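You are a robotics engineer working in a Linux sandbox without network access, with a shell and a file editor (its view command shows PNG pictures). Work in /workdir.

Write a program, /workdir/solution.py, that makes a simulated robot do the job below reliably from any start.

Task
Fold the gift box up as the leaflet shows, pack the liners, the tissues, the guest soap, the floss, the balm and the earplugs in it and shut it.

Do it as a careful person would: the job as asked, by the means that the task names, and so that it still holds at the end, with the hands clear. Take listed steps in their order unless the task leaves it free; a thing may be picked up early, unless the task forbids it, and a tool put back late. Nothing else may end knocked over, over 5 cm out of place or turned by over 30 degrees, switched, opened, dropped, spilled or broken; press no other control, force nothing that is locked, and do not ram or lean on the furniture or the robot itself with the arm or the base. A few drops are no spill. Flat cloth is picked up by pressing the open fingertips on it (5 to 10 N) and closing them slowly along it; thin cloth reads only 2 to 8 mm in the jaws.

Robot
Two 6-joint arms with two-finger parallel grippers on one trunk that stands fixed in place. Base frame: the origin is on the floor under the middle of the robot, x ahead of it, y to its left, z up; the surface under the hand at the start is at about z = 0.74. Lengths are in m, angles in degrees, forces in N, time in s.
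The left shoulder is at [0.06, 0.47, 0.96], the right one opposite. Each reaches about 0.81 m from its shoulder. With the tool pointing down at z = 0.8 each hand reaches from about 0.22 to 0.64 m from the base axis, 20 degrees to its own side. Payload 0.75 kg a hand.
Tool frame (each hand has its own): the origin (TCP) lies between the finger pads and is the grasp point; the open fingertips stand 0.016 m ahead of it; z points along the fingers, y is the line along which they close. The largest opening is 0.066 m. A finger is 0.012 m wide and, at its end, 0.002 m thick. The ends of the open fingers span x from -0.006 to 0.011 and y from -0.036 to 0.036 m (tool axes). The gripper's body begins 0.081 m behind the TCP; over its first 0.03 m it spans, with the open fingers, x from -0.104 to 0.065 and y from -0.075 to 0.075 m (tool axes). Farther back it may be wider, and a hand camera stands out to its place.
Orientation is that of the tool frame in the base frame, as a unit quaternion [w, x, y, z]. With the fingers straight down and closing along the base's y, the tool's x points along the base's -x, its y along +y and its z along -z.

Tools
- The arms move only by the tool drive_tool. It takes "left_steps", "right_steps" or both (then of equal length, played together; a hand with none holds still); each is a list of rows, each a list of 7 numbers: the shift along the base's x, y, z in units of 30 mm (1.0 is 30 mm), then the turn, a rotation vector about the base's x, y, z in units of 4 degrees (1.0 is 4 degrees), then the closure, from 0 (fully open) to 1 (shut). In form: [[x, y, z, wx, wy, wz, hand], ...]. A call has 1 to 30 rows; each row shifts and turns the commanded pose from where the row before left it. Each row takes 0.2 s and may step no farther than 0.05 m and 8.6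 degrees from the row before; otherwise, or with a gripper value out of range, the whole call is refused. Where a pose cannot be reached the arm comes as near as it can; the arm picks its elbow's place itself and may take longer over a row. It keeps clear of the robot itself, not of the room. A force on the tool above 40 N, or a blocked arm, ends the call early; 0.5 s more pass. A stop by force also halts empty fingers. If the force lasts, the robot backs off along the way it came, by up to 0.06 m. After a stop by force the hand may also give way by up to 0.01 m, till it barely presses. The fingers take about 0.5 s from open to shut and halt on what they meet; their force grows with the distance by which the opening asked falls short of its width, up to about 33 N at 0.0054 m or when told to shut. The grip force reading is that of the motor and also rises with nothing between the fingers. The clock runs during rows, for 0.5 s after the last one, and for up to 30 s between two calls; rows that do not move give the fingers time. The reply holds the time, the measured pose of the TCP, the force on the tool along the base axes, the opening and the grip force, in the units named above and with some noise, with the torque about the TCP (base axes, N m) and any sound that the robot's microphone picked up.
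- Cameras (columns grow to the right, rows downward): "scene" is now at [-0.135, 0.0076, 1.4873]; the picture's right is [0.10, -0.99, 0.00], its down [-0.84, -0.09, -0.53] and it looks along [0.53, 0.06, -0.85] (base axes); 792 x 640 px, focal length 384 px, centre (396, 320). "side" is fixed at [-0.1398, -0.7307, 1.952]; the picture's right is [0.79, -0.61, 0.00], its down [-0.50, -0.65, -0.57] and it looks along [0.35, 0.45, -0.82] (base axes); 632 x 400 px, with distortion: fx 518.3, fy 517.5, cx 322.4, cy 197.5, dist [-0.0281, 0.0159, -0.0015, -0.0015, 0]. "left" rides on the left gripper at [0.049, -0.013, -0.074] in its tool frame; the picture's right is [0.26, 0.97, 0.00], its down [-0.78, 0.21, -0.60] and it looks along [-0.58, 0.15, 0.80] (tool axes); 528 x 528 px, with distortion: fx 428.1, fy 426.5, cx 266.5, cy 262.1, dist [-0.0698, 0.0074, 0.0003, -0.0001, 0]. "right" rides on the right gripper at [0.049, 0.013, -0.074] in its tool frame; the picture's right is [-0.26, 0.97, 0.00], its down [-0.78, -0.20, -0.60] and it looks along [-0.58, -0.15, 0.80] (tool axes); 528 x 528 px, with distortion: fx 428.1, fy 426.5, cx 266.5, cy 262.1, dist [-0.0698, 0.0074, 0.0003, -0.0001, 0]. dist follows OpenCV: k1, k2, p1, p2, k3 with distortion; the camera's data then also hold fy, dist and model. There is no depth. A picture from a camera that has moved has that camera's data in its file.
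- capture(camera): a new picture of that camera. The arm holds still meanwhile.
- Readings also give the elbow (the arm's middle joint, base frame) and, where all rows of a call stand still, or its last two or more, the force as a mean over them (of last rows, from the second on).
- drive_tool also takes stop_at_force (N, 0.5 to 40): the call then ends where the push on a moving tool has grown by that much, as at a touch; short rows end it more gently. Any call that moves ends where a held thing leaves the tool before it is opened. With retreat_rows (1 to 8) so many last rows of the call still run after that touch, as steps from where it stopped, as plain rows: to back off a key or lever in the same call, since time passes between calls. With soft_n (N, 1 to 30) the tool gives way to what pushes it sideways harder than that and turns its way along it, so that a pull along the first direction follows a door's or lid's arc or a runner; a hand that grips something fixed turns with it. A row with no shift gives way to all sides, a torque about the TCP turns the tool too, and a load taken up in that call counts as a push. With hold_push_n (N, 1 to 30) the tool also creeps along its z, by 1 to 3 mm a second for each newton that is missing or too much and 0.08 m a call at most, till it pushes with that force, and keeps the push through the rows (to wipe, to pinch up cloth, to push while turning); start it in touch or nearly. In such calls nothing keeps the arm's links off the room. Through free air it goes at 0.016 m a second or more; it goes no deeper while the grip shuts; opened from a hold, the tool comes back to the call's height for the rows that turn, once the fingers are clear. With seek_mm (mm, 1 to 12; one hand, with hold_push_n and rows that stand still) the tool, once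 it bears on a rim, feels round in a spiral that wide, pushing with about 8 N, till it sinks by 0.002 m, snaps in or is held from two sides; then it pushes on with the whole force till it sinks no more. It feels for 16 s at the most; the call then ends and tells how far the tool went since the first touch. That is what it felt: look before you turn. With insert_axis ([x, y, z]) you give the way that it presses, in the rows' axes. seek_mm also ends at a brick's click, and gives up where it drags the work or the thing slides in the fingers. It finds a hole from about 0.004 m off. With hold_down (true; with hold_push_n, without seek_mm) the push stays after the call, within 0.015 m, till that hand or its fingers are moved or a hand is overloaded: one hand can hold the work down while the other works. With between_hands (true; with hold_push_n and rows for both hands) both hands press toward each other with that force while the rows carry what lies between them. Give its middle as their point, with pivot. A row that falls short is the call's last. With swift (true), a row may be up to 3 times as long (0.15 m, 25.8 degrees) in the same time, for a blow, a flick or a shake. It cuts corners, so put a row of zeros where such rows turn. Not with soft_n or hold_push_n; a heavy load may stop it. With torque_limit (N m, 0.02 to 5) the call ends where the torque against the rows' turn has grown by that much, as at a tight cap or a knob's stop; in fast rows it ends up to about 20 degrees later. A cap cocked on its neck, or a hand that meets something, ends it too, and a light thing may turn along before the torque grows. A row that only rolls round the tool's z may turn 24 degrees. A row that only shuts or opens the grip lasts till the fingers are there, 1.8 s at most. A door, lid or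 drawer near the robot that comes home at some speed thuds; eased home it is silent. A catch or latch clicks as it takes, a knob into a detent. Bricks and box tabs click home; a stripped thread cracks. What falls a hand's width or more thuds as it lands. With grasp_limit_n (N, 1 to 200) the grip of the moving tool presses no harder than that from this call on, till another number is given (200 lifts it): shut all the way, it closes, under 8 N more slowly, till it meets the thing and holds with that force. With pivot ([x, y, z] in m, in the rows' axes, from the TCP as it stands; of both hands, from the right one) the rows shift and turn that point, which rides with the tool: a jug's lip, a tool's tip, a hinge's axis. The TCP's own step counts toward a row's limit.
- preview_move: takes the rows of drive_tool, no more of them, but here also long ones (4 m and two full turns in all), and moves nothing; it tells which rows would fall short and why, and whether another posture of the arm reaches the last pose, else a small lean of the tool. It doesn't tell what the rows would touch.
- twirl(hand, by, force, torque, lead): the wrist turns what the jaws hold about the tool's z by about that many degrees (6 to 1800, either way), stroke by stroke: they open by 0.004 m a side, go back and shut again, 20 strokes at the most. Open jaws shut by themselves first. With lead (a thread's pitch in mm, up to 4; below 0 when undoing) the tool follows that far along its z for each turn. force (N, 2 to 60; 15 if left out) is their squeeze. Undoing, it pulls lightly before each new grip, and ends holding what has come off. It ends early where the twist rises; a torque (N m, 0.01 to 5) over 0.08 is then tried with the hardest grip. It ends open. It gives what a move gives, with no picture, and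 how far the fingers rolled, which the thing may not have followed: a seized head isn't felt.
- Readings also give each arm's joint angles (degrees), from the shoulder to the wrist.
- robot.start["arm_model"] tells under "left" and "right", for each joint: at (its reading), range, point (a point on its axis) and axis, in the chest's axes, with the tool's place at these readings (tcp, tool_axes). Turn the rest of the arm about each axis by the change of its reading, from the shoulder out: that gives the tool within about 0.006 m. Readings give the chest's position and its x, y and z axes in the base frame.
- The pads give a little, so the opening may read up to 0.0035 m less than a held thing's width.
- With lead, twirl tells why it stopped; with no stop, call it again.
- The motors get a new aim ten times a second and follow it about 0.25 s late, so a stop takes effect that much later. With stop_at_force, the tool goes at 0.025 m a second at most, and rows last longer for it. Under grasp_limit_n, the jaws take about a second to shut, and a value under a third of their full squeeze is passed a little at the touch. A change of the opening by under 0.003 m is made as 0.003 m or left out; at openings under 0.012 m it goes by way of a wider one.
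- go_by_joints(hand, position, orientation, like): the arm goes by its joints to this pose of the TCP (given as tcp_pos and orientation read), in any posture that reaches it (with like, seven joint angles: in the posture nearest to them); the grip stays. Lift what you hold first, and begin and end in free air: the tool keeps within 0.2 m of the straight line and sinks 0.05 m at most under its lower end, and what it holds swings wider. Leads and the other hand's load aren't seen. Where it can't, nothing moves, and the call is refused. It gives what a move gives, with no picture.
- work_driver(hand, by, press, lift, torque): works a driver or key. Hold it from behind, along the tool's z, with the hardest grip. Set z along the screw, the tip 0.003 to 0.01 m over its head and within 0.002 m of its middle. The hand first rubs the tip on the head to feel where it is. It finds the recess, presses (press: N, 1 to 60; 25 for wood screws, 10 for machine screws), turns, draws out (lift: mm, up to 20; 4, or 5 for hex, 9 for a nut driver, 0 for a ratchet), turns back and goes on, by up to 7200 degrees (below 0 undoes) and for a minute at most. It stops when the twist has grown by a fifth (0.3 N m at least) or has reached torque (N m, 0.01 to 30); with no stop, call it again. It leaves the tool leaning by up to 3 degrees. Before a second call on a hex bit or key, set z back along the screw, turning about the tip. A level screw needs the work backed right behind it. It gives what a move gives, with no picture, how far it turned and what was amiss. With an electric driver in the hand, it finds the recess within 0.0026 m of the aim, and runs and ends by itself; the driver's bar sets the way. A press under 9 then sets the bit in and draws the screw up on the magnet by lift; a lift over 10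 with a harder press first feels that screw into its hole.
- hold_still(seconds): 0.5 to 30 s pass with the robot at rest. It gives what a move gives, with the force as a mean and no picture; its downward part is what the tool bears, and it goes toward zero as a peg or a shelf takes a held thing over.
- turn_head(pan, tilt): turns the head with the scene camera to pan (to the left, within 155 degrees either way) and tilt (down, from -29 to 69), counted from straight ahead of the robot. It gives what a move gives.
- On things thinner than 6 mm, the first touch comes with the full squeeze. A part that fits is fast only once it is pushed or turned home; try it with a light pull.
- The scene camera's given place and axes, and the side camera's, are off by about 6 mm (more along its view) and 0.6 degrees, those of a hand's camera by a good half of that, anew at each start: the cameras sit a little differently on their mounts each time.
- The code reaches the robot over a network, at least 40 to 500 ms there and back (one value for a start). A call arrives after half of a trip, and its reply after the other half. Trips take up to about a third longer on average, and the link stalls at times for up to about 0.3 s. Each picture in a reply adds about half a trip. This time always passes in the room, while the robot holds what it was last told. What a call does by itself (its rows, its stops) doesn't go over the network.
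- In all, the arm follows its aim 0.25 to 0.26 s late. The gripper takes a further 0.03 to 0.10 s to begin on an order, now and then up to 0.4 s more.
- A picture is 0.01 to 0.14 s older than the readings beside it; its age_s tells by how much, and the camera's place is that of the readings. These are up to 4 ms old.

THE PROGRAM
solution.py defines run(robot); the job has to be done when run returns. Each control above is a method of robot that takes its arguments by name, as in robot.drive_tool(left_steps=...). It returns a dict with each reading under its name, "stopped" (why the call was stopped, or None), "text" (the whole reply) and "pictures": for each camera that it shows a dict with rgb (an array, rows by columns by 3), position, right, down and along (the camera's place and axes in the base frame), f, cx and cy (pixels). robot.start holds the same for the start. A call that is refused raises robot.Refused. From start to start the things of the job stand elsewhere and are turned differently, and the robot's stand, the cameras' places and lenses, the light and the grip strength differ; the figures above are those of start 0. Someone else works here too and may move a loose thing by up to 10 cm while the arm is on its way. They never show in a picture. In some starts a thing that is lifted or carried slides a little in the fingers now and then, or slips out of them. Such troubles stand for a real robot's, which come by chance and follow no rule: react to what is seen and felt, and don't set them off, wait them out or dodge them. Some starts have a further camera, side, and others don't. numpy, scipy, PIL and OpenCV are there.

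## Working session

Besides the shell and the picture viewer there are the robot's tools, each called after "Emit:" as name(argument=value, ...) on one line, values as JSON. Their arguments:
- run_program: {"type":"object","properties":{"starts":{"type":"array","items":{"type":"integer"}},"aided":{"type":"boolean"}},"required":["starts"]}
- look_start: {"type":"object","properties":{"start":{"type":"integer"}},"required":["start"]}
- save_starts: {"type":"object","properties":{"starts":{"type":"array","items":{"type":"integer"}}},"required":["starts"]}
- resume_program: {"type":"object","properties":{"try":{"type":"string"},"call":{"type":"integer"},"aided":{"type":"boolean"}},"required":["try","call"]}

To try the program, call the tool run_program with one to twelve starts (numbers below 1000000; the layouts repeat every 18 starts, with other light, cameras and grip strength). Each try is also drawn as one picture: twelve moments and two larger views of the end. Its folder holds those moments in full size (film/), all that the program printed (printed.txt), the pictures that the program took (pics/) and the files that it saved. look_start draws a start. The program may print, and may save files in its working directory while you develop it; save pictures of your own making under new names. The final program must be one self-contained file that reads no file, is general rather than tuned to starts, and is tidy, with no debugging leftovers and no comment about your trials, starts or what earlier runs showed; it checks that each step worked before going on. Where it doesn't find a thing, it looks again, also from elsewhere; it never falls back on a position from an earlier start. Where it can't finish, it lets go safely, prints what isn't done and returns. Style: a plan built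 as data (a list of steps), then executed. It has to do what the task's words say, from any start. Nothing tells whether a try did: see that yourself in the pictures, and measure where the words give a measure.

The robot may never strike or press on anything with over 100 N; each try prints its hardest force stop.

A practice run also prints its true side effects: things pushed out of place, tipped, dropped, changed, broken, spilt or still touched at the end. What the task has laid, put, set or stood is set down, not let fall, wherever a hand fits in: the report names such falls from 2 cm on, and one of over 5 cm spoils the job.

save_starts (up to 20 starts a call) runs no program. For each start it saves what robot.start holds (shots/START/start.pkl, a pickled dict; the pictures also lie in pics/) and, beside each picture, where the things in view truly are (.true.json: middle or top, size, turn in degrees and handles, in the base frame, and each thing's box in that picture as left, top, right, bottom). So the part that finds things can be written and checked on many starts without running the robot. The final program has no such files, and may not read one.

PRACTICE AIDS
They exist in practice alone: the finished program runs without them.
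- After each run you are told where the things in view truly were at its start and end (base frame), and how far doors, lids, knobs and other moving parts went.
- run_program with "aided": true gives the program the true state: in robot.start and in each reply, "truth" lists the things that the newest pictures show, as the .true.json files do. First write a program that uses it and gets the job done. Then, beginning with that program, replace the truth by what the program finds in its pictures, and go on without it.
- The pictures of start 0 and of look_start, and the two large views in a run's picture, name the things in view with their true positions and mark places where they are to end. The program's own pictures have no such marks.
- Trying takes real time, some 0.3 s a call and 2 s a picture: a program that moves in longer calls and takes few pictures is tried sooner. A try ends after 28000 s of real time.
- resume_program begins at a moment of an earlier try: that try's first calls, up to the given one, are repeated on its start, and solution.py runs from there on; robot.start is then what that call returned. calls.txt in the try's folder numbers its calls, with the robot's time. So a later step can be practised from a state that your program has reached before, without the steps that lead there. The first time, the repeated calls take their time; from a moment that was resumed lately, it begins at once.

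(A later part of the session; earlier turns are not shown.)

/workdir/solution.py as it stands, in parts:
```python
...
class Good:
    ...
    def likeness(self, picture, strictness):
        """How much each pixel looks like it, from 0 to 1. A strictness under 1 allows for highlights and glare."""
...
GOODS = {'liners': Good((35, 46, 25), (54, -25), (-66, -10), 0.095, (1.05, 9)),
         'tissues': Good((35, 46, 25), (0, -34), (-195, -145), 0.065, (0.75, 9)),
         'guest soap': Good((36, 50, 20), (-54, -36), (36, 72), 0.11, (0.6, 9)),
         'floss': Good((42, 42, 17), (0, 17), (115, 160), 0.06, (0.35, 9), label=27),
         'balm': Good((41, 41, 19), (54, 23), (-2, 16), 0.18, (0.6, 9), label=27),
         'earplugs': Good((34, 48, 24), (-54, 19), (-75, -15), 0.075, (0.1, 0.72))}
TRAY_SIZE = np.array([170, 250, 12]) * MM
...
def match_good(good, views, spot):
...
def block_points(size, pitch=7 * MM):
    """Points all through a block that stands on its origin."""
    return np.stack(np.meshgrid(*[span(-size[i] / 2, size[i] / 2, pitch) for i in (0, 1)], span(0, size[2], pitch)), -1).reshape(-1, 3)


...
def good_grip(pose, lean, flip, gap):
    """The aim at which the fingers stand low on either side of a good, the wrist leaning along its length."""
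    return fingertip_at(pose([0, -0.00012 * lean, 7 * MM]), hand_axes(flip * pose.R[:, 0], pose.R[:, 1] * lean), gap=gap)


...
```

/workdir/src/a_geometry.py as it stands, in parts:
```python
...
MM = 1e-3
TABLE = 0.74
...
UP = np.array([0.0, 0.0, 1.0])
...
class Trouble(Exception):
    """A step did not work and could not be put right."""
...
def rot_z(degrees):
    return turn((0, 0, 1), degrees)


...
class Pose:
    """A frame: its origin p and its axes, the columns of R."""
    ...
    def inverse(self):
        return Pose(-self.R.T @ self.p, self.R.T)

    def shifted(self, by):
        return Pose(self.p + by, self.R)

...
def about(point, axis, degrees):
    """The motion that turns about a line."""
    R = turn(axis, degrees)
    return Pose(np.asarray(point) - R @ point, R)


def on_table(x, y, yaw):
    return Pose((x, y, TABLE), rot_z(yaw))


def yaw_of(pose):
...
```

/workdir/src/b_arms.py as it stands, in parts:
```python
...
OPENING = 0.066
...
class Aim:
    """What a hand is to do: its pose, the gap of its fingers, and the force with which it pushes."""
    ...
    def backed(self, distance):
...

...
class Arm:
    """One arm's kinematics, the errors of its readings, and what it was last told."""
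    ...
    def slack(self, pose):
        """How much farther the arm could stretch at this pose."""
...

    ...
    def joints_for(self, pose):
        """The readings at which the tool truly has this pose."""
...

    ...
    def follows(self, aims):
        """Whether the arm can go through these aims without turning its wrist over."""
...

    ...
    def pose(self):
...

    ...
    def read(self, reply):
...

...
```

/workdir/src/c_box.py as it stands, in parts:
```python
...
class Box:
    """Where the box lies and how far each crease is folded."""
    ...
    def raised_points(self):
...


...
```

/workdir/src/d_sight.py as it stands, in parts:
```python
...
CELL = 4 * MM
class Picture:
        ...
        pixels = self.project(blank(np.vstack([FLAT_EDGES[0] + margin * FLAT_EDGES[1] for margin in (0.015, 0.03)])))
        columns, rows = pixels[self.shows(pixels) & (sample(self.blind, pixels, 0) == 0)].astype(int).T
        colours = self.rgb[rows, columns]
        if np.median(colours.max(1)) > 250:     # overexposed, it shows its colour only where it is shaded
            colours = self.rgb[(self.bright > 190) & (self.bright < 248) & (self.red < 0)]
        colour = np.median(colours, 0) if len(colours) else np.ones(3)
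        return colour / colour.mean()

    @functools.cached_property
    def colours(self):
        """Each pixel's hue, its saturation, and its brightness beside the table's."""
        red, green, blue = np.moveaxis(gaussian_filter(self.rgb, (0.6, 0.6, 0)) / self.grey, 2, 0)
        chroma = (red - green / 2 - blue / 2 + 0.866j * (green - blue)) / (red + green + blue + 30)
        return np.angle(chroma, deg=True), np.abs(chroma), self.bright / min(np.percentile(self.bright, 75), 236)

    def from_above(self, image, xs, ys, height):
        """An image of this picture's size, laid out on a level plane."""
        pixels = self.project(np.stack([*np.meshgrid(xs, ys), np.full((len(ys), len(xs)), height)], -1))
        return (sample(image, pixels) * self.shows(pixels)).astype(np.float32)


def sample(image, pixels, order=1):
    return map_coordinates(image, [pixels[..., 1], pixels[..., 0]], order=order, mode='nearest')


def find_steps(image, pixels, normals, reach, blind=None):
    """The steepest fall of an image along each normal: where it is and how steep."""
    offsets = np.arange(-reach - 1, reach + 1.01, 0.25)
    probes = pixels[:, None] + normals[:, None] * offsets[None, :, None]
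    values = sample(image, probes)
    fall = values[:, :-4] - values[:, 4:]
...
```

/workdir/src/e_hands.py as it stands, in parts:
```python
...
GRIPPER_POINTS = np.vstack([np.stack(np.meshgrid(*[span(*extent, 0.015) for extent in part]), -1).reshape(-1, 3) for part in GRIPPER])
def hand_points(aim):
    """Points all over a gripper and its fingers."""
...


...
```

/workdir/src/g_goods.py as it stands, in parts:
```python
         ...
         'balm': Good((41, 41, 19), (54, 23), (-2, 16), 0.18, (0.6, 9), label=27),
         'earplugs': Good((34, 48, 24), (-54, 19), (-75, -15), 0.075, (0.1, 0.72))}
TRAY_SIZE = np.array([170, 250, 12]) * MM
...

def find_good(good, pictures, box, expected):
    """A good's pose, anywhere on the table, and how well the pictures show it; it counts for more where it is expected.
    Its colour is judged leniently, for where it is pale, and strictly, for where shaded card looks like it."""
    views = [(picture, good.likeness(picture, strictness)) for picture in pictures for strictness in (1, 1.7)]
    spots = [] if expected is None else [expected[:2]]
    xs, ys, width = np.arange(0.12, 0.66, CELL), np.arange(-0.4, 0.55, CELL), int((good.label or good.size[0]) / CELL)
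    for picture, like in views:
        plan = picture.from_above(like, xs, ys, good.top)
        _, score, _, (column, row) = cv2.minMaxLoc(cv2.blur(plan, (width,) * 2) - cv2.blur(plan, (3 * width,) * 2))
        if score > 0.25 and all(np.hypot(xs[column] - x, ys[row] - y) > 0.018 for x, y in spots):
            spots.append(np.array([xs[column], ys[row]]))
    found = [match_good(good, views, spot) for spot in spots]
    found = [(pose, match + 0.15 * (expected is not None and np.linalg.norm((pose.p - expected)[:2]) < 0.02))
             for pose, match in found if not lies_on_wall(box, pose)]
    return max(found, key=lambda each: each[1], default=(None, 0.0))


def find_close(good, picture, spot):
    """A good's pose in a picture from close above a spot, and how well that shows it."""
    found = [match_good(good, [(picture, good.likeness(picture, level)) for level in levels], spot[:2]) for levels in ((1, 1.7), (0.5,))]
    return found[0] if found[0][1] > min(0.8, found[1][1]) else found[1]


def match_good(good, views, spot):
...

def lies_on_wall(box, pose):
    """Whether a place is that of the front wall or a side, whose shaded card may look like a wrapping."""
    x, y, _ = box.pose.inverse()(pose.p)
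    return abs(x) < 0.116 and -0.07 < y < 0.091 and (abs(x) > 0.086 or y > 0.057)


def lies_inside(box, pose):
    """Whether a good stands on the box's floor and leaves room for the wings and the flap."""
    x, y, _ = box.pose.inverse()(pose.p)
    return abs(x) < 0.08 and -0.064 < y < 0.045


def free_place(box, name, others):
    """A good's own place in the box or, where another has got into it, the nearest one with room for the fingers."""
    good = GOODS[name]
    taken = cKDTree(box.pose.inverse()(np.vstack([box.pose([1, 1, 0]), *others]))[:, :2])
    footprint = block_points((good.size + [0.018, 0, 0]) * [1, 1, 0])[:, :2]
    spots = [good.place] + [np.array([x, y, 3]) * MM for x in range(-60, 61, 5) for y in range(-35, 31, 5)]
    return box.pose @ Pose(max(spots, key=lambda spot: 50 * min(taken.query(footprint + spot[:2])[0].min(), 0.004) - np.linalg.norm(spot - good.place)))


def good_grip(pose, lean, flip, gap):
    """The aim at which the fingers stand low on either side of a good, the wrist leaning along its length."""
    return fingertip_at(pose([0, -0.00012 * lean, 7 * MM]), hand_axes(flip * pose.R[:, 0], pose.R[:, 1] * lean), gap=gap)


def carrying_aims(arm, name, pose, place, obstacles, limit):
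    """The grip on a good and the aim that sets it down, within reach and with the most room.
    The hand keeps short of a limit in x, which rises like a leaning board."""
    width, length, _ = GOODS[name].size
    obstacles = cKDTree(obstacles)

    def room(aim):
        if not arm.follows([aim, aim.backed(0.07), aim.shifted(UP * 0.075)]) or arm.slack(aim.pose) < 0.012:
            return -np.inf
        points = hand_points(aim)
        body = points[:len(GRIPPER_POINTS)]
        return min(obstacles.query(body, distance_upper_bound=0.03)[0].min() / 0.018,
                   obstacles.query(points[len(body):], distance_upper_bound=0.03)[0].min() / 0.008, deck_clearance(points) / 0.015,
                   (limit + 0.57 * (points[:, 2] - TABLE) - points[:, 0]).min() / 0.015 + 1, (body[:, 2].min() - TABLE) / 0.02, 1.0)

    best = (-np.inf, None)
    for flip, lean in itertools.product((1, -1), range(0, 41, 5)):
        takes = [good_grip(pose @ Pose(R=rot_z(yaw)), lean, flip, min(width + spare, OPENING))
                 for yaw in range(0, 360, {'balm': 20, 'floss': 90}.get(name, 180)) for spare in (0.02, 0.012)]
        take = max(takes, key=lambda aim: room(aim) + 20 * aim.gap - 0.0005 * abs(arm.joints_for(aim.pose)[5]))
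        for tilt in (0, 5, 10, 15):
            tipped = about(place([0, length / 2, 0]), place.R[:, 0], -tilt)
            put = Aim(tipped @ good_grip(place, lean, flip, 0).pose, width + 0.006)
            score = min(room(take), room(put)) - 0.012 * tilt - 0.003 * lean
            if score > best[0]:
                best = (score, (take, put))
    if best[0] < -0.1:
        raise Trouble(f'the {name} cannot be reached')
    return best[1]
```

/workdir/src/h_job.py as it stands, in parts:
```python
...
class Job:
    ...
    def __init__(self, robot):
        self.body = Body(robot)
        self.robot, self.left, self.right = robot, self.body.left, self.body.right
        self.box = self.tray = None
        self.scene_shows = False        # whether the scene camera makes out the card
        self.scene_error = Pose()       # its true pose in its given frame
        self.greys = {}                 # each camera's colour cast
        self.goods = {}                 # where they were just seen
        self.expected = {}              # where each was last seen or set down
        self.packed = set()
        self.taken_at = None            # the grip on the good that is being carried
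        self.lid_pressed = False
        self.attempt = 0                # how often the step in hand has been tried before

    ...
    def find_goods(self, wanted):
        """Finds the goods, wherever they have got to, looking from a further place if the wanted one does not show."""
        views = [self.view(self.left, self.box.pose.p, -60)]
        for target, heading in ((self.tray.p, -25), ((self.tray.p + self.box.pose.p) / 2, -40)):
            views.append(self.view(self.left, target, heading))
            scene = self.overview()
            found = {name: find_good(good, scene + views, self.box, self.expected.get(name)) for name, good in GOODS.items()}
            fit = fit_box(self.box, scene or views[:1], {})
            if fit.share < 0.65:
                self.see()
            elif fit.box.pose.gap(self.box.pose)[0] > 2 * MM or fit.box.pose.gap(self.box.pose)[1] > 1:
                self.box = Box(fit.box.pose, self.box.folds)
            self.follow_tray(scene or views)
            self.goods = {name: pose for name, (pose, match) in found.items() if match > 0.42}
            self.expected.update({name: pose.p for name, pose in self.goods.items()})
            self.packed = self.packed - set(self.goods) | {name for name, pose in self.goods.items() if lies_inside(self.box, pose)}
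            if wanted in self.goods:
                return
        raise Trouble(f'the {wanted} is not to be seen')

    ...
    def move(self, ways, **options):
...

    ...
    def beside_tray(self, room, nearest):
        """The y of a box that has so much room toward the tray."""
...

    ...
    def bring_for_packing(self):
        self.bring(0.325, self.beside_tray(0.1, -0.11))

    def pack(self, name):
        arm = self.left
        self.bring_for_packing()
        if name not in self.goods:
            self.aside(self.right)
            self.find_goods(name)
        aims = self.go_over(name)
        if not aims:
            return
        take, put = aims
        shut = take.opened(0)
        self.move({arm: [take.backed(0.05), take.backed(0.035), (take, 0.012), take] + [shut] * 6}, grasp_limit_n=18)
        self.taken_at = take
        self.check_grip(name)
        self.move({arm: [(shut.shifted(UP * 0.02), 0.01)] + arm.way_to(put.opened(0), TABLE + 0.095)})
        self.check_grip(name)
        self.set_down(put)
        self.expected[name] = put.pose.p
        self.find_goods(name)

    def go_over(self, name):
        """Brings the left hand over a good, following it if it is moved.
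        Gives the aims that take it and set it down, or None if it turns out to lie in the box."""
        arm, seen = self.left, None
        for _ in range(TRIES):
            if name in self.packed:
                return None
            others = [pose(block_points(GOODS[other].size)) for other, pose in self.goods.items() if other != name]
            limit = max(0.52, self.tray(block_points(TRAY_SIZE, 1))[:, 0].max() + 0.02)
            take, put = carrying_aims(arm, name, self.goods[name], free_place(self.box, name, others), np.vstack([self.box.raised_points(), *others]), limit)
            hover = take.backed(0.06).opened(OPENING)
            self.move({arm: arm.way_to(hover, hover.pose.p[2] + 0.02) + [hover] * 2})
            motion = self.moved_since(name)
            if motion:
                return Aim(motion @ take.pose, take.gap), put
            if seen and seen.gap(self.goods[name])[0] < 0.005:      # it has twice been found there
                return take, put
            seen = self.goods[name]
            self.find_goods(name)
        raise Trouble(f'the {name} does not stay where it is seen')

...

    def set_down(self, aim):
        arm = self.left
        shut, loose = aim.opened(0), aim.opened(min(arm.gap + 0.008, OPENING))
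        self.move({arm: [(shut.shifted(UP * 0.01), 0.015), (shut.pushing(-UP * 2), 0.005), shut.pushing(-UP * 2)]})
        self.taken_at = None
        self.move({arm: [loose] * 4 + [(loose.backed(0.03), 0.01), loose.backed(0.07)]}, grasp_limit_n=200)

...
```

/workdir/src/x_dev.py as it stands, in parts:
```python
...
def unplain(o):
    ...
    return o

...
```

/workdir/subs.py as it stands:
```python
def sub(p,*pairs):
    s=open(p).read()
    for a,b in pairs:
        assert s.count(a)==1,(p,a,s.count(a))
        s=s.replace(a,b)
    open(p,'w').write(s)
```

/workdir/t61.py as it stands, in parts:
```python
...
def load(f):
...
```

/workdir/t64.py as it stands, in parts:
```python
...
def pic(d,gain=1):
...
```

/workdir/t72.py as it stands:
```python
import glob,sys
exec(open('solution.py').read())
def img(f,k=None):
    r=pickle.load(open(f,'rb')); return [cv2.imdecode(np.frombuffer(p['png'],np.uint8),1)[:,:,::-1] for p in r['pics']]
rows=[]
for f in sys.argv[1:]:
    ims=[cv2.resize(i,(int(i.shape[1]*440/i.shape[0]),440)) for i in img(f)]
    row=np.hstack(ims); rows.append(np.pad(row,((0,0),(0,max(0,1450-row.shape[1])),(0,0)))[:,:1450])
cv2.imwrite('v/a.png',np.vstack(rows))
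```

```bash
cd /workdir; cat mc.py; python3 t72.py runs/122_start213/see_391.pkl runs/122_start213/see_407.pkl runs/122_start213/see_417.pkl; cat > t76.py <<'E'
exec(open('t64.py').read().split("if __name__")[0])
for n in (391,407,417,428,452):
    r=pickle.load(open(f'runs/122_start213/see_{n}.pkl','rb')); box=unplain(r['true']); F=unplain(r['found'])
    print(n,'%.0f %.0f %.1f'%(*box.pose.p[:2]/MM,yaw_of(box.pose)),{k[:4]:(np.round(box.pose.inverse()(p.p)[:2]/MM).tolist(),round(yaw_of(p))) for k,p in F.items()})
    t=box.pose([-.058,.029,0]); g=GOODS['earplugs']
    for d in r['pics']:
        p=pic(d); h,s,b=p.colours
        xs,ys=t[:2,None]+np.arange(-12,13,2)*MM
        vals=[p.from_above(c.astype(np.float32),xs,ys,g.top) for c in (h,s,b,p.glare.astype(np.float32))]
        sc=[match_good(g,[(p,g.likeness(p,k))],t[:2]) for k in (1,1.7)]
        print('   ',d['arm'],np.round(d['grey'].astype(float),2).tolist(),'hue',np.percentile(vals[0],[20,50,80]).round().tolist(),'sat',np.percentile(vals[1],[20,50,80]).astype(float).round(3).tolist(),'br',np.percentile(vals[2],[20,50,80]).astype(float).round(2).tolist(),['%.2f %s'%(m,np.round((q.p-t)[:2]/MM)) for q,m in sc])
E
python3 t76.py | cut -c1-250
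```

```text
# Monte Carlo of the plan offline: python3 mc.py seed0 seed1 first last
exec(open('/workdir/off.py').read().split("if __name__")[0])
import collections
class Noisy(FakeJob):
    def make_out(s, p, e):
        r = s.rng; b = s.box.changed({k: np.clip(v[1] + r.normal(0, 1 if v[1] > 85 else 3.5) - 3 * (k.startswith('side') and v[1] == 83), v[0], v[2]) for k, v in e.items()})
        b.pose = on_table(*(b.pose.p[:2] + r.normal([0, .004 * bool(e)], .0025 + .002 * bool(e))), yaw_of(b.pose) + r.normal(0, 1 + bool(e)))
        return Fit(b, 1, 1)
def main():
    global log
    s0, s1, first, last = map(int, sys.argv[1:5]); stats = collections.defaultdict(list)
    for seed in range(s0, s1):
        j = Noisy(seed % 18); j.rng = r = np.random.default_rng(seed)
        for a in (j.left, j.right): a.errors[:6] = r.normal(0, [.7, .7, 1, 2, 2, 2])
        for k, step in list(enumerate(make_plan()))[1:last]:
            j.check = k >= first
            def log(*a):
                t = ' '.join(map(str, a))
                if k >= first: stats[k, re.sub(r'\[[^\]]*\]|\d+', '', t)].append((seed, re.findall(r'\[[^\]]*\]', t)[:2]))
            globals()['log'] = globals()['print'] = log
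            ok = carry_out(j, step); del globals()['print']
            if not ok: stats[k, 'FAILED'].append((seed, '')); break
    for (k, t), v in sorted(stats.items()):
        seen = {}
        for sd, x in v: seen.setdefault(sd, x)
        print(k, ' '.join(t.split()), len(seen), '/', s1 - s0, ' '.join('%d:%s' % (sd, ''.join(x).replace('  ', ' ')) for sd, x in list(seen.items())[:6]))
main()
391 314 -102 2.9 {'line': ([53.0, -23.0], 0), 'tiss': ([-4.0, -30.0], 175), 'gues': ([-57.0, -31.0], 5), 'flos': ([-2.0, 21.0], 2), 'balm': ([56.0, 21.0], 60), 'earp': ([-54.0, 52.0], 88)}
    left [1.1, 1.0, 0.91] hue [-36.0, -20.0, 6.0] sat [0.027, 0.038, 0.054] br [0.84, 0.99, 1.23] ['0.56 [ 3. 25.]', '0.08 [ 3. 10.]']
    left [1.1, 1.0, 0.91] hue [-0.0, 0.0, 0.0] sat [0.0, 0.0, 0.0] br [0.0, 0.0, 0.0] ['0.00 [-25. -25.]', '0.00 [-25. -25.]']
    None [1.07, 1.0, 0.93] hue [-31.0, -17.0, -4.0] sat [0.064, 0.093, 0.115] br [0.87, 1.1, 1.41] ['0.06 [-20.   2.]', '0.00 [-19.   0.]']
407 328 -114 -0.3 {'line': ([54.0, -21.0], 0), 'tiss': ([-3.0, -28.0], 175), 'gues': ([-55.0, -32.0], 0), 'flos': ([-3.0, 21.0], 0), 'balm': ([56.0, 23.0], 45), 'earp': ([-65.0, 57.0], 90)}
    left [1.1, 1.0, 0.91] hue [-41.0, -21.0, 9.0] sat [0.044, 0.055, 0.069] br [0.7, 0.82, 1.04] ['0.60 [-7. 25.]', '0.08 [ 0. 15.]']
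    left [1.1, 1.0, 0.91] hue [-0.0, 0.0, 0.0] sat [0.0, 0.0, 0.0] br [0.0, 0.0, 0.0] ['0.00 [-25. -25.]', '0.00 [-25. -25.]']
    None [1.07, 1.0, 0.93] hue [-28.0, -12.0, 4.0] sat [0.063, 0.087, 0.112] br [0.84, 1.05, 1.39] ['0.25 [-4.  0.]', '0.07 [-6.  9.]']
417 328 -114 -0.3 {'line': ([53.0, -21.0], 0), 'tiss': ([-3.0, -29.0], 175), 'gues': ([-55.0, -32.0], 0), 'flos': ([-3.0, 21.0], 88), 'balm': ([55.0, 22.0], 45)}
    None [1.07, 1.0, 0.93] hue [-31.0, -13.0, 2.0] sat [0.062, 0.086, 0.11] br [0.84, 1.07, 1.39] ['0.26 [-3.  0.]', '0.08 [-6. 10.]']
    left [1.1, 1.0, 0.91] hue [-146.0, -129.0, 0.0] sat [0.0, 0.027, 0.035] br [0.0, 0.14, 0.15] ['0.20 [25. 25.]', '0.00 [25. 22.]']
    None [1.07, 1.0, 0.93] hue [-30.0, -13.0, 3.0] sat [0.06, 0.088, 0.11] br [0.85, 1.07, 1.41] ['0.08 [-5.  0.]', '0.02 [-5.  0.]']
428 328 -114 -0.3 {'line': ([54.0, -21.0], 0), 'tiss': ([-3.0, -28.0], 175), 'gues': ([-55.0, -32.0], 0), 'flos': ([-2.0, 21.0], 0), 'balm': ([56.0, 23.0], 60), 'earp': ([-65.0, 55.0], 90)}
    left [1.1, 1.0, 0.91] hue [-40.0, -22.0, 9.0] sat [0.044, 0.054, 0.068] br [0.69, 0.83, 1.06] ['0.61 [-7. 25.]', '0.08 [-9. 21.]']
    left [1.1, 1.0, 0.91] hue [0.0, 0.0, 0.0] sat [0.0, 0.0, 0.0] br [0.0, 0.0, 0.0] ['0.00 [-25. -25.]', '0.00 [-25. -25.]']
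    None [1.07, 1.0, 0.93] hue [-29.0, -13.0, 2.0] sat [0.06, 0.088, 0.111] br [0.84, 1.04, 1.39] ['0.29 [-3.  0.]', '0.06 [-4.  9.]']
452 328 -114 -0.3 {'line': ([53.0, -21.0], 0), 'tiss': ([-3.0, -28.0], 175), 'gues': ([-55.0, -32.0], 0), 'flos': ([-2.0, 21.0], 0), 'balm': ([55.0, 21.0], 45)}
    None [1.07, 1.0, 0.93] hue [-27.0, -12.0, 3.0] sat [0.061, 0.086, 0.11] br [0.84, 1.06, 1.39] ['0.18 [-4.  0.]', '0.04 [-5.  9.]']
    left [1.1, 1.0, 0.91] hue [-141.0, -121.0, 0.0] sat [0.0, 0.025, 0.036] br [0.0, 0.14, 0.15] ['0.16 [25. 25.]', '0.00 [20.  9.]']
    None [1.07, 1.0, 0.93] hue [-29.0, -13.0, 2.0] sat [0.059, 0.086, 0.112] br [0.84, 1.08, 1.41] ['0.16 [-3.  0.]', '0.04 [-6. 10.]']
```

View /workdir/v/a.png

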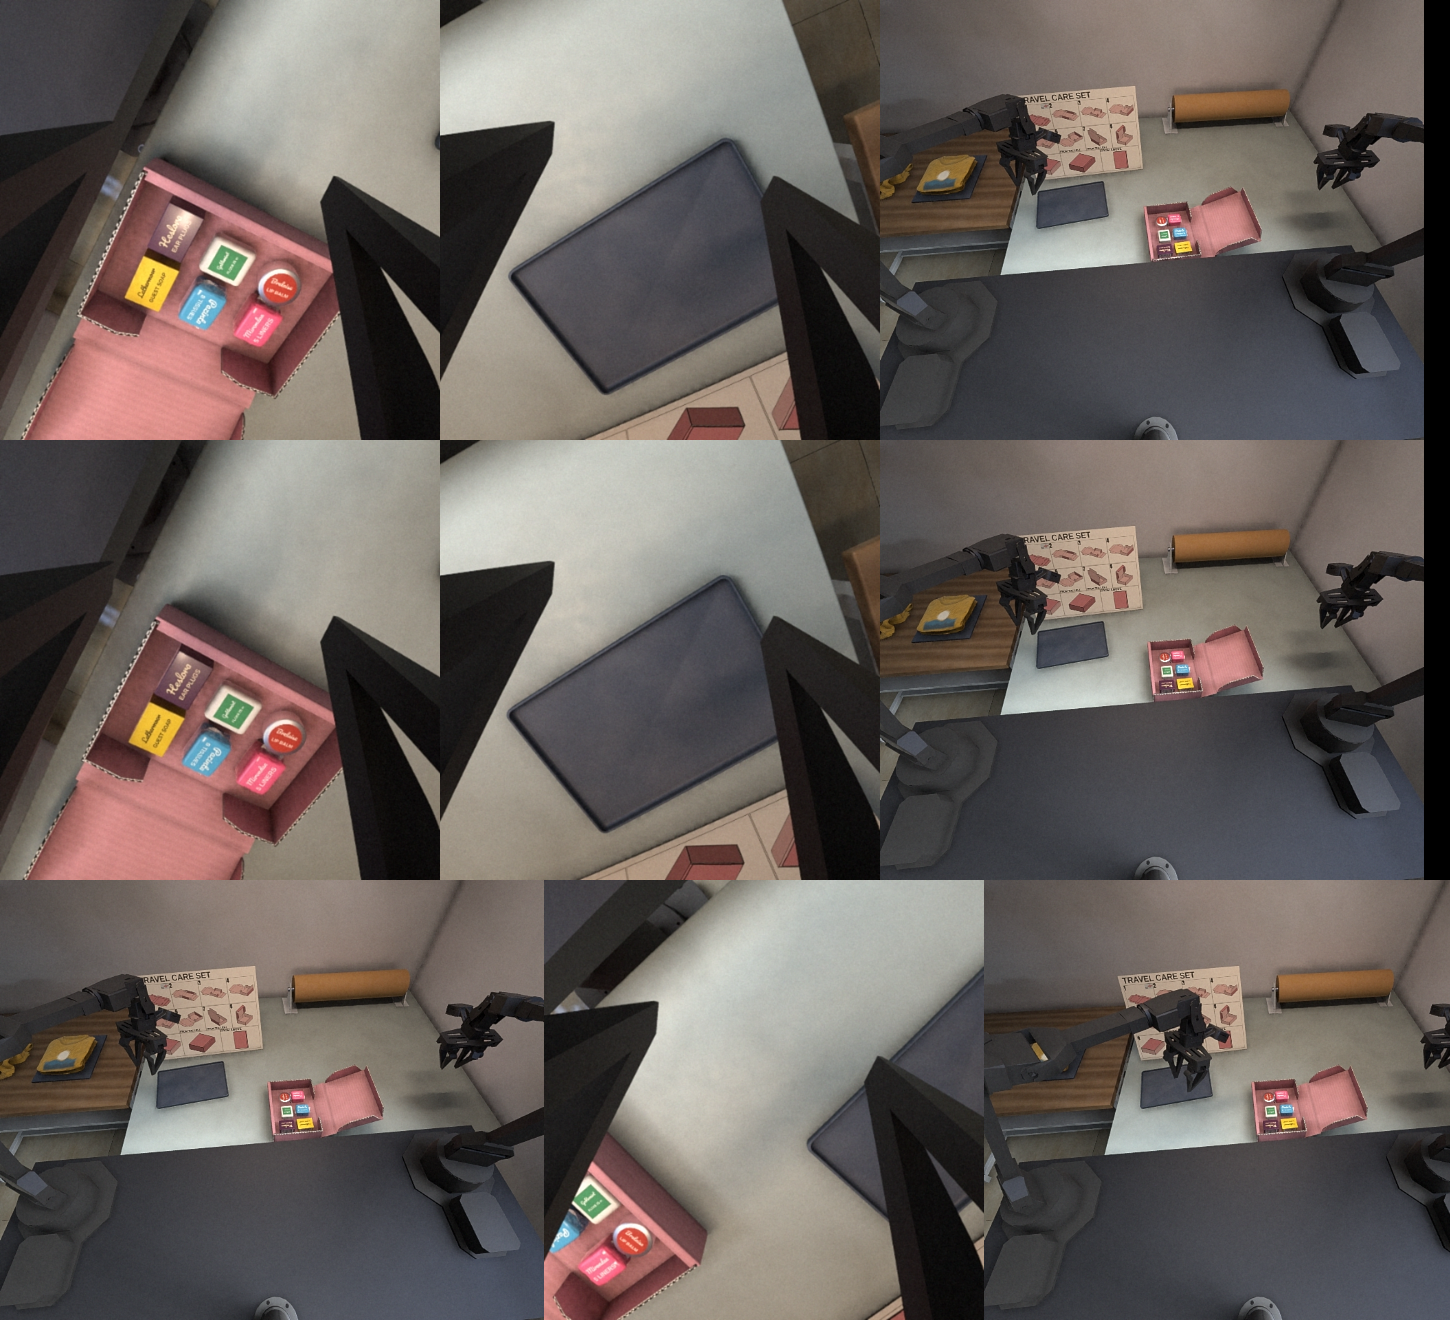

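```bash
cd /workdir; cat > t77.py <<'E'
exec(open('t64.py').read().split("if __name__")[0])
S = unplain(pickle.load(open('runs/122_start207/end.state', 'rb'))); L=Arm('left'); L.__dict__.update(S['arms']['left']); print(L.errors)
box0=S['job']['box']; r=pickle.load(open('runs/122_start207/see_319.pkl','rb')); F=unplain(r['found']); tray=S['job']['tray']
def terms(aim,obst):
    if not L.follows([aim, aim.backed(0.07), aim.shifted(UP * 0.075)]) or L.slack(aim.pose) < 0.012: return None
    P=hand_points(aim); b=P[:len(GRIPPER_POINTS)]
    return obst.query(b)[0].min()/MM, obst.query(P[len(b):])[0].min()/MM
for X,Y in ((.325,-.11),(.325,-.13),(.325,-.139),(.315,-.139),(.315,-.13),(.305,-.139)):
  box=Box(on_table(X,Y,0),box0.folds); obst=cKDTree(box.raised_points())
  for name,pl in (('liners',(54,-25)),('liners',(50,-17)),('tissues',(0,-34)),('guest soap',(-54,-36)),('balm',(54,28))):
    place=box.pose@Pose(np.array([*pl,3])*MM); w,l,_=GOODS[name].size; out=[]
    for flip,lean,tilt in itertools.product((1,-1),range(0,41,5),(0,5,10,15)):
        put=Aim(about(place([0,l/2,0]),place.R[:,0],-tilt)@good_grip(place,lean,flip,0).pose,w+.006); t=terms(put,obst)
        if t: out.append((round(min(t[0]/18,t[1]/8,1)-.012*tilt-.003*lean,2),flip,lean,tilt,round(t[0]),round(t[1])))
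    print(X,Y,name,pl,sorted(out,reverse=True)[:3])
print({k:(np.round(p.p[:2]/MM).tolist(),round(yaw_of(p))) for k,p in F.items()})
print(np.round(tray(block_points(TRAY_SIZE,1))[::2,:2]/MM).tolist())
E
python3 t77.py | cut -c1-200; sed -n '/^def shut_ways/,$p' src/f_ways.py; grep -n "def front_grip" -A8 src/*.py
```

```text
[-0.2  0.4 -0.3  2.  -0.8  0.9 -0.1 -0.1  0.2 -4.1  2.2 -0.2 -0.3  2.7  3.1 -0.1 -0.1]
0.325 -0.11 liners (54, -25) [(np.float64(0.34), -1, 15, 15, 19, 4), (np.float64(0.3), -1, 25, 10, 10, 4), (np.float64(0.27), -1, 30, 5, 8, 4)]
0.325 -0.11 liners (50, -17) [(np.float64(0.57), -1, 15, 15, 21, 6), (np.float64(0.53), -1, 30, 0, 15, 5), (np.float64(0.45), -1, 25, 10, 15, 5)]
0.325 -0.11 tissues (0, -34) [(np.float64(0.85), 1, 20, 5, 17, 37), (0.83, -1, 15, 10, 19, 40), (np.float64(0.81), -1, 20, 5, 17, 39)]
0.325 -0.11 guest soap (-54, -36) [(np.float64(0.56), 1, 5, 15, 24, 6), (np.float64(0.52), 1, 20, 0, 21, 5), (np.float64(0.52), 1, 15, 5, 22, 5)]
0.325 -0.11 balm (54, 28) [(np.float64(0.53), 1, 10, 5, 28, 5), (np.float64(0.52), 1, 5, 10, 30, 5), (np.float64(0.5), 1, 0, 15, 31, 5)]
0.325 -0.13 liners (54, -25) [(np.float64(0.16), -1, 25, 15, 9, 3), (np.float64(0.11), -1, 30, 10, 7, 3), (np.float64(-0.07), 1, 25, 15, 3, 4)]
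0.325 -0.13 liners (50, -17) [(np.float64(0.45), -1, 25, 10, 15, 5), (np.float64(0.37), -1, 20, 15, 17, 5), (np.float64(0.26), -1, 30, 10, 10, 4)]
0.325 -0.13 tissues (0, -34) [(np.float64(0.49), -1, 15, 15, 13, 41), (np.float64(0.42), -1, 20, 10, 11, 40), (np.float64(0.26), -1, 20, 15, 9, 41)]
0.325 -0.13 guest soap (-54, -36) [(np.float64(0.51), 1, 25, 0, 18, 5), (np.float64(0.47), 1, 20, 10, 13, 5), (np.float64(0.45), 1, 10, 15, 18, 5)]
0.325 -0.13 balm (54, 28) [(np.float64(0.35), 1, 5, 15, 29, 4), (np.float64(0.34), 1, 25, 5, 20, 4), (np.float64(0.29), -1, 20, 5, 32, 3)]
0.325 -0.139 liners (54, -25) [(np.float64(-0.1), 1, 40, 10, 2, 3), (np.float64(-0.12), -1, 30, 15, 3, 2), (np.float64(-0.13), -1, 35, 15, 3, 3)]
0.325 -0.139 liners (50, -17) [(np.float64(0.26), -1, 30, 10, 10, 4), (np.float64(0.17), -1, 25, 15, 12, 3), (np.float64(0.13), -1, 35, 10, 6, 4)]
0.325 -0.139 tissues (0, -34) [(np.float64(0.26), -1, 20, 15, 9, 41), (np.float64(0.19), -1, 25, 10, 7, 39), (np.float64(0.16), -1, 30, 5, 6, 38)]
0.325 -0.139 guest soap (-54, -36) [(np.float64(0.47), 1, 20, 10, 13, 5), (np.float64(0.32), -1, 25, 5, 9, 4), (np.float64(0.29), -1, 15, 15, 13, 4)]
0.325 -0.139 balm (54, 28) [(np.float64(0.34), 1, 25, 5, 20, 4), (np.float64(0.29), -1, 20, 5, 32, 3), (np.float64(0.28), -1, 25, 0, 31, 3)]
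0.315 -0.139 liners (54, -25) [(np.float64(0.16), -1, 25, 15, 9, 3), (np.float64(-0.1), 1, 40, 10, 2, 3), (np.float64(-0.1), -1, 40, 5, 1, 3)]
0.315 -0.139 liners (50, -17) [(np.float64(0.37), -1, 20, 15, 17, 5), (np.float64(0.26), -1, 30, 10, 10, 4), (np.float64(0.19), -1, 40, 0, 6, 3)]
0.315 -0.139 tissues (0, -34) [(np.float64(0.26), -1, 20, 15, 9, 41), (np.float64(0.25), 1, 35, 0, 6, 37), (np.float64(0.19), -1, 25, 10, 7, 39)]
0.315 -0.139 guest soap (-54, -36) [(np.float64(0.47), 1, 20, 10, 13, 5), (np.float64(0.45), 1, 10, 15, 18, 5), (np.float64(0.4), -1, 20, 5, 15, 4)]
0.315 -0.139 balm (54, 28) [(np.float64(0.34), 1, 25, 5, 20, 4), (np.float64(0.29), -1, 20, 5, 32, 3), (np.float64(0.28), -1, 25, 0, 31, 3)]
0.315 -0.13 liners (54, -25) [(np.float64(0.16), -1, 25, 15, 9, 3), (np.float64(0.15), -1, 40, 0, 5, 3), (np.float64(0.14), -1, 35, 5, 5, 4)]
0.315 -0.13 liners (50, -17) [(np.float64(0.45), -1, 25, 10, 15, 5), (np.float64(0.37), -1, 20, 15, 17, 5), (np.float64(0.29), -1, 30, 5, 12, 4)]
0.315 -0.13 tissues (0, -34) [(np.float64(0.49), -1, 15, 15, 13, 41), (np.float64(0.48), 1, 20, 10, 12, 39), (np.float64(0.42), -1, 20, 10, 11, 40)]
0.315 -0.13 guest soap (-54, -36) [(np.float64(0.51), 1, 25, 0, 18, 5), (np.float64(0.47), 1, 20, 10, 13, 5), (np.float64(0.45), 1, 10, 15, 18, 5)]
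0.315 -0.13 balm (54, 28) [(np.float64(0.46), -1, 20, 0, 35, 4), (np.float64(0.35), 1, 5, 15, 29, 4), (np.float64(0.34), 1, 25, 5, 20, 4)]
0.305 -0.139 liners (54, -25) [(np.float64(0.16), -1, 25, 15, 9, 3), (np.float64(0.14), -1, 35, 5, 5, 4), (np.float64(0.11), -1, 30, 10, 7, 3)]
0.305 -0.139 liners (50, -17) [(np.float64(0.45), -1, 25, 10, 15, 5), (np.float64(0.37), -1, 20, 15, 17, 5), (np.float64(0.29), -1, 30, 5, 12, 4)]
0.305 -0.139 tissues (0, -34) [(np.float64(0.49), -1, 15, 15, 13, 41), (np.float64(0.42), -1, 20, 10, 11, 40), (np.float64(0.26), -1, 20, 15, 9, 41)]
0.305 -0.139 guest soap (-54, -36) [(np.float64(0.47), 1, 20, 10, 13, 5), (np.float64(0.45), 1, 10, 15, 18, 5), (np.float64(0.4), -1, 20, 5, 15, 4)]
0.305 -0.139 balm (54, 28) [(np.float64(0.46), -1, 20, 0, 35, 4), (np.float64(0.35), 1, 5, 15, 29, 4), (np.float64(0.34), 1, 25, 5, 20, 4)]
{'liners': ([430.0, 171.0], 162), 'tissues': ([335.0, 117.0], 168), 'guest soap': ([356.0, 193.0], 162), 'floss': ([389.0, 21.0], 70), 'balm': ([411.0, 96.0], 45), 'earplugs': ([313.0, 42.0], 168)}
[[262.0, 5.0], [426.0, -39.0], [326.0, 247.0], [490.0, 203.0]]
def shut_ways(box):
    """Lifts the lid, pinches the flap far in, lowers the lid by stages with the flap behind the front wall, lets the flap go,
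    and presses the lid down."""
    first, flap, forward = box.slope, box.folds['flap'], box.pose.R[:, 1]
    raised = max(78, first + 4)
    ready = max(100, raised + 12)

    def at(*shape, **options):
        return corner_aim(box, *shape, **options)

    def around(slope):
        return at(slope, flap, 40, np.interp(slope, [24, 78], [76, flap / 2 - 1]))

    lift = [around(first - 3).backed(0.05), (around(first - 3), 0.015)] + [around(slope) for slope in span(first, raised, 4)]
    pinch = ([at(raised, flap, 8), at(raised, flap, 0)] + [at(np.interp(angle, [flap, 130], [raised, raised + 10]), angle, -2) for angle in span(flap, 130, 8)]
             + [at(slope, 130, -2, push=forward * 2) for slope in span(raised + 10, ready, 4)])
    stops = [ready] + [slope for slope in (120, 132, 151) if slope > ready] + [170]
    lower = [[at(slope, 130, -2, push=forward) for slope in span(*stage, 4)] for stage in zip(stops, stops[1:])]
    free = [(171, 125, -2)] + [(171, 112, 0)] * 2 + [(172, 98, 2, 35)] * 3
    press = [(174, 96, 10, 12)] * 2 + [(177, 93, 10, -3)] * 2 + [(180, 90, 10, -10)] * 3
    return lift, pinch, lower, *([at(*key, push=-UP * 3) for key in keys] for keys in (free, press))
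src/f_ways.py:164:def front_grip(box):
src/f_ways.py-165-    """The aim, with open fingers, at which they would close on the double wall."""
src/f_ways.py-166-    return fingertip_at(box.pose([0, 0.072, 0.028]), hand_axes(box.pose.R[:, 1], -box.pose.R[:, 0] * 20), gap=0.032)
src/f_ways.py-167-
src/f_ways.py-168-
src/f_ways.py-169-def flap_aim(box, gap=0.0, pull=0.0, depth=18):
src/f_ways.py-170-    """The aim that has the flap's edge straight between the fingers."""
src/f_ways.py-171-    frame = box.frames()['flap']
src/f_ways.py-172-    R = np.array([np.cross(frame.R[:, 2], frame.R[:, 1]), frame.R[:, 2], frame.R[:, 1]]).T
```

```bash
cd /workdir; cp -r src /tmp/src_bak8; cat > /tmp/e.py <<'E'
from subs import sub
sub('src/d_sight.py',
('''        return np.angle(chroma, deg=True), np.abs(chroma), self.bright / min(np.percentile(self.bright, 75), 236)
''','''        table = self.from_above(self.bright, np.arange(0.22, 0.56, 0.01), np.arange(-0.3, 0.36, 0.01), TABLE)
        level = max(np.percentile(self.bright, 75), np.percentile(np.append(table[table > 0], 0), 60))
        return np.angle(chroma, deg=True), np.abs(chroma), self.bright / min(level, 236)
'''))
s=open('src/g_goods.py').read()
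a=s.index('def find_good('); b=s.index('def find_close(')
s=s[:a]+'''def find_good(good, pictures, box, expected):
    """A good's pose, anywhere on the table, and how well the pictures show it. Its colour is judged leniently, for where
    it is pale, and strictly, for where shaded card looks like it. A match counts for more where the good is expected,
    for less elsewhere in the box, and for nothing on the walls."""
    def weighed(pose, match):
        if lies_over(box, pose) and not lies_inside(box, pose):
            return pose, 0.0
        if expected and np.linalg.norm((pose.p - expected.p)[:2]) < 0.02:
            return pose, match + 0.15
        return pose, match - 0.2 * lies_inside(box, pose)

    views = [(picture, good.likeness(picture, strictness)) for picture in pictures for strictness in (1, 1.7)]
    spots = [expected.p[:2]] if expected else []
    xs, ys, width = np.arange(0.12, 0.66, CELL), np.arange(-0.4, 0.55, CELL), int((good.label or good.size[0]) / CELL)
    for picture, like in views:
        plan = picture.from_above(like, xs, ys, good.top)
        _, score, _, (column, row) = cv2.minMaxLoc(cv2.blur(plan, (width,) * 2) - cv2.blur(plan, (3 * width,) * 2))
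        if score > 0.25 and all(np.hypot(xs[column] - x, ys[row] - y) > 0.018 for x, y in spots):
            spots.append(np.array([xs[column], ys[row]]))
    return max((weighed(*match_good(good, views, spot)) for spot in spots), key=lambda found: found[1], default=(None, 0.0))


'''+s[b:]
a=s.index('def lies_on_wall('); b=s.index('def lies_inside(')
s=s[:a]+'''def lies_over(box, pose):
    """Whether a place is within the box or on its walls."""
    x, y, _ = box.pose.inverse()(pose.p)
    return abs(x) < 0.116 and abs(y) < 0.088


'''+s[b:]
a=s.index('def free_place('); b=s.index('def good_grip(')
s=s[:a]+'''def free_places(box, name, others):
    """A good's own place in the box and two that are a little easier to reach, each shifted
    as little as will make room for the fingers among the other goods."""
    good = GOODS[name]
    taken = cKDTree(box.pose.inverse()(np.vstack([box.pose([1, 1, 0]), *others]))[:, :2])
    footprint = block_points((good.size + [0.018, 0, 0]) * [1, 1, 0])[:, :2]
    wishes = [good.place + np.array([-0.4 * np.sign(good.place[0]), 1, 0]) * shift * MM for shift in (0, 5, 10)]
    spots = wishes + [np.array([x, y, 3]) * MM for x in range(-57, 58, 3) for y in range(-36, 34, 3)]
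    room = np.array([min(taken.query(footprint + spot[:2])[0].min(), 0.004) for spot in spots])
    return [box.pose @ Pose(spots[np.argmax(50 * room - np.linalg.norm(spots - wish, axis=1))]) for wish in wishes]


'''+s[b:]
a=s.index("    best = (-np.inf, None)\n    for flip, lean in")
s=s[:a]+'''    @functools.cache
    def best_take(flip, lean):
        takes = [good_grip(pose @ Pose(R=rot_z(yaw)), lean, flip, min(width + spare, OPENING))
                 for yaw in range(0, 360, {'balm': 20, 'floss': 90}.get(name, 180)) for spare in (0.02, 0.012)]
        take = max(takes, key=lambda aim: room(aim) + 20 * aim.gap - 0.0005 * abs(arm.joints_for(aim.pose)[5]))
        return take, room(take)

    best = (-np.inf, None)
    for rank, place in enumerate(places):
        for flip, lean, tilt in itertools.product((1, -1), range(0, 41, 5), (0, 5, 10, 15)):
            take, take_room = best_take(flip, lean)
            tipped = about(place([0, length / 2, 0]), place.R[:, 0], -tilt)
            put = Aim(tipped @ good_grip(place, lean, flip, 0).pose, width + 0.006)
            score = min(take_room, room(put)) - 0.012 * tilt - 0.003 * lean - 0.07 * rank
            if score > best[0]:
                best = (score, (take, put))
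        if best[0] > 0.2:
            break
    if best[0] < -0.2:
        raise Trouble(f'the {name} cannot be reached')
    return best[1]
'''
s=s.replace("def carrying_aims(arm, name, pose, place, obstacles, limit):","def carrying_aims(arm, name, pose, places, obstacles, limit):").replace("the aim that sets it down, within reach","the aim that sets it down at one of the places, within reach")
s=s.replace("(-54, -36)","(-53, -36)").replace("(-54, 19)","(-52, 19)").replace("(0, -34)","(1, -34)").replace("(0, 17)","(1, 17)").replace("(54, -25)","(53, -25)")
open('src/g_goods.py','w').write(s)
sub('src/h_job.py',
("        self.expected = {}              # where each was last seen or set down\n        self.packed = set()\n",
 "        self.expected = {}              # where each was last seen or carried to\n        self.packed = {}                # the poses, in the box's frame, of those that lie in it\n"),
('''            found = {name: find_good(good, scene + views, self.box, self.expected.get(name)) for name, good in GOODS.items()}
''',''),
('''            self.goods = {name: pose for name, (pose, match) in found.items() if match > 0.42}
            self.expected.update({name: pose.p for name, pose in self.goods.items()})
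            self.packed = self.packed - set(self.goods) | {name for name, pose in self.goods.items() if lies_inside(self.box, pose)}
''','''            self.goods = {name: self.box.pose @ pose for name, pose in self.packed.items()}
            for name, good in GOODS.items():
                pose, match = find_good(good, scene + views, self.box, self.goods.get(name) or self.expected.get(name))
                if match > (0.75 if name in self.packed else 0.42):
                    self.goods[name] = self.expected[name] = pose
            self.packed = {name: self.box.pose.inverse() @ pose for name, pose in self.goods.items() if lies_inside(self.box, pose)}
'''),
("free_place(self.box, name, others)","free_places(self.box, name, others)"),
("                return Aim(motion @ take.pose, take.gap), put\n","                self.goods[name] = motion @ self.goods[name]\n                return Aim(motion @ take.pose, take.gap), put\n"),
('''        self.set_down(put)
        self.expected[name] = put.pose.p
''','''        self.expected[name] = put.pose @ take.pose.inverse() @ self.goods[name]
        if self.set_down(put):
            self.packed[name] = self.box.pose.inverse() @ self.expected[name]
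'''),
('''    def set_down(self, aim):
        arm = self.left
''','''    def set_down(self, aim):
        """Lowers a good and lets it go. Tells whether it was in the fingers to the last."""
        arm = self.left
'''),
('''        self.taken_at = None
        self.move({arm: [loose] * 4 + [(loose.backed(0.03), 0.01), loose.backed(0.07)]}, grasp_limit_n=200)
''','''        self.taken_at, held = None, arm.gap > 0.02
        self.move({arm: [loose] * 4 + [(loose.backed(0.03), 0.01), loose.backed(0.07)]}, grasp_limit_n=200)
        return held
'''),
("self.beside_tray(0.1, -0.11)","self.beside_tray(0.093, -0.11)"))
E
python3 /tmp/e.py; sed -n '/    def find_goods/,/    def moved_since/p' src/h_job.py
cat > t78.py <<'E'
exec(open('t64.py').read().split("if __name__")[0])
for run in sys.argv[1:]:
    fs=[(f,pickle.load(open(f,'rb'))) for f in sorted(glob.glob(f'runs/{run}/see_*.pkl'))[-30:]]
    gs=[r for f,r in fs if r['kind']=='goods']; out={}
    for r in [gs[0],gs[2],gs[min(6,len(gs)-1)]]:
        F=unplain(r['goods']) or unplain(r['found'])
        for d in r['pics']:
            p=pic(d); h,s,b=p.colours; old=p.bright/min(np.percentile(p.bright,75),236)
            for n in ('liners','earplugs','tissues','guest soap','balm','floss'):
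                if n not in F: continue
                xs,ys=F[n].p[:2,None]+np.arange(-12,13,2)*MM; v=p.from_above(b,xs,ys,GOODS[n].top); o=p.from_above(old,xs,ys,GOODS[n].top)
                if v.min()>.2: out.setdefault((d['arm'] or 'scene',n[:4]),[]).append((np.percentile(v,35),np.percentile(o,35)))
    print(run,' '.join('%s.%s %.2f-%.2f(%.2f)'%(k[0][0],k[1],*np.percentile(np.array(v)[:,0],[0,100]),np.mean(np.array(v)[:,1])) for k,v in sorted(out.items()) if k[1] in ('line','earp') or k[0]=='scene' and k[1] in('tiss','flos')))
E
python3 t78.py 122_start213 122_start212 122_start210 122_start207 121_start119 > /tmp/o1 2>&1 & python3 t78.py 121_start109 121_start22 117_start19 117_start25 117_start28 > /tmp/o2 2>&1; wait; cat /tmp/o1 /tmp/o2
```

```text
    def find_goods(self, wanted):
        """Finds the goods, wherever they have got to, looking from a further place if the wanted one does not show."""
        views = [self.view(self.left, self.box.pose.p, -60)]
        for target, heading in ((self.tray.p, -25), ((self.tray.p + self.box.pose.p) / 2, -40)):
            views.append(self.view(self.left, target, heading))
            scene = self.overview()
            fit = fit_box(self.box, scene or views[:1], {})
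            if fit.share < 0.65:
                self.see()
            elif fit.box.pose.gap(self.box.pose)[0] > 2 * MM or fit.box.pose.gap(self.box.pose)[1] > 1:
                self.box = Box(fit.box.pose, self.box.folds)
            self.follow_tray(scene or views)
            self.goods = {name: self.box.pose @ pose for name, pose in self.packed.items()}
            for name, good in GOODS.items():
                pose, match = find_good(good, scene + views, self.box, self.goods.get(name) or self.expected.get(name))
                if match > (0.75 if name in self.packed else 0.42):
                    self.goods[name] = self.expected[name] = pose
            self.packed = {name: self.box.pose.inverse() @ pose for name, pose in self.goods.items() if lies_inside(self.box, pose)}
            if wanted in self.goods:
                return
        raise Trouble(f'the {wanted} is not to be seen')

    def moved_since(self, name):
122_start213 l.earp 0.55-0.71(0.60) l.line 1.27-1.38(1.33) s.earp 0.64-0.66(0.90) s.flos 0.79-0.94(1.17) s.line 1.31-1.46(1.91) s.tiss 1.25-1.32(1.77)
122_start212 l.earp 0.55-0.97(0.67) l.line 1.46-1.49(1.49) s.earp 0.65-0.66(0.79) s.flos 0.96-0.99(1.17) s.line 1.31-1.35(1.60) s.tiss 1.33-1.36(1.61)
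122_start210 l.earp 0.46-0.58(0.50) l.line 1.38-1.41(1.39) s.earp 0.60-0.64(0.76) s.flos 0.86-0.97(1.11) s.line 1.38-1.44(1.75) s.tiss 1.33-1.43(1.71)
122_start207 l.earp 0.46-0.87(0.66) l.line 1.70-1.72(1.71) s.earp 0.64-0.65(0.71) s.flos 0.98-0.99(1.07) s.tiss 1.25-1.26(1.37)
121_start119 l.earp 0.43-0.44(0.44) l.line 1.17-1.28(1.27) s.earp 0.60-0.62(0.67) s.flos 0.76-0.96(0.90) s.line 1.17-1.21(1.29) s.tiss 1.10-1.16(1.22)
121_start109 l.earp 0.67-0.71(0.69) l.line 1.08-1.08(1.08) s.earp 0.67-0.68(0.84) s.flos 0.92-0.93(1.16) s.line 1.13-1.15(1.42) s.tiss 1.13-1.15(1.42)
121_start22 l.earp 0.74-0.76(0.80) l.line 1.08-1.17(1.17)
117_start19 l.earp 0.59-0.91(0.70) l.line 1.55-1.68(1.61) s.earp 0.63-0.71(0.77) s.flos 0.98-1.01(1.16) s.line 1.56-1.60(1.83) s.tiss 1.43-1.49(1.69)
117_start25 l.earp 0.58-1.26(0.81) l.line 1.35-1.65(1.49) s.earp 0.67-0.73(0.77) s.flos 0.91-1.04(1.06) s.line 1.26-1.37(1.45) s.tiss 1.27-1.35(1.43)
117_start28 l.earp 0.59-1.08(0.80) l.line 1.31-1.79(1.64) s.earp 0.72-0.75(0.75) s.flos 0.98-1.06(1.04) s.line 1.46-1.84(1.73) s.tiss 1.45-1.67(1.62)
```

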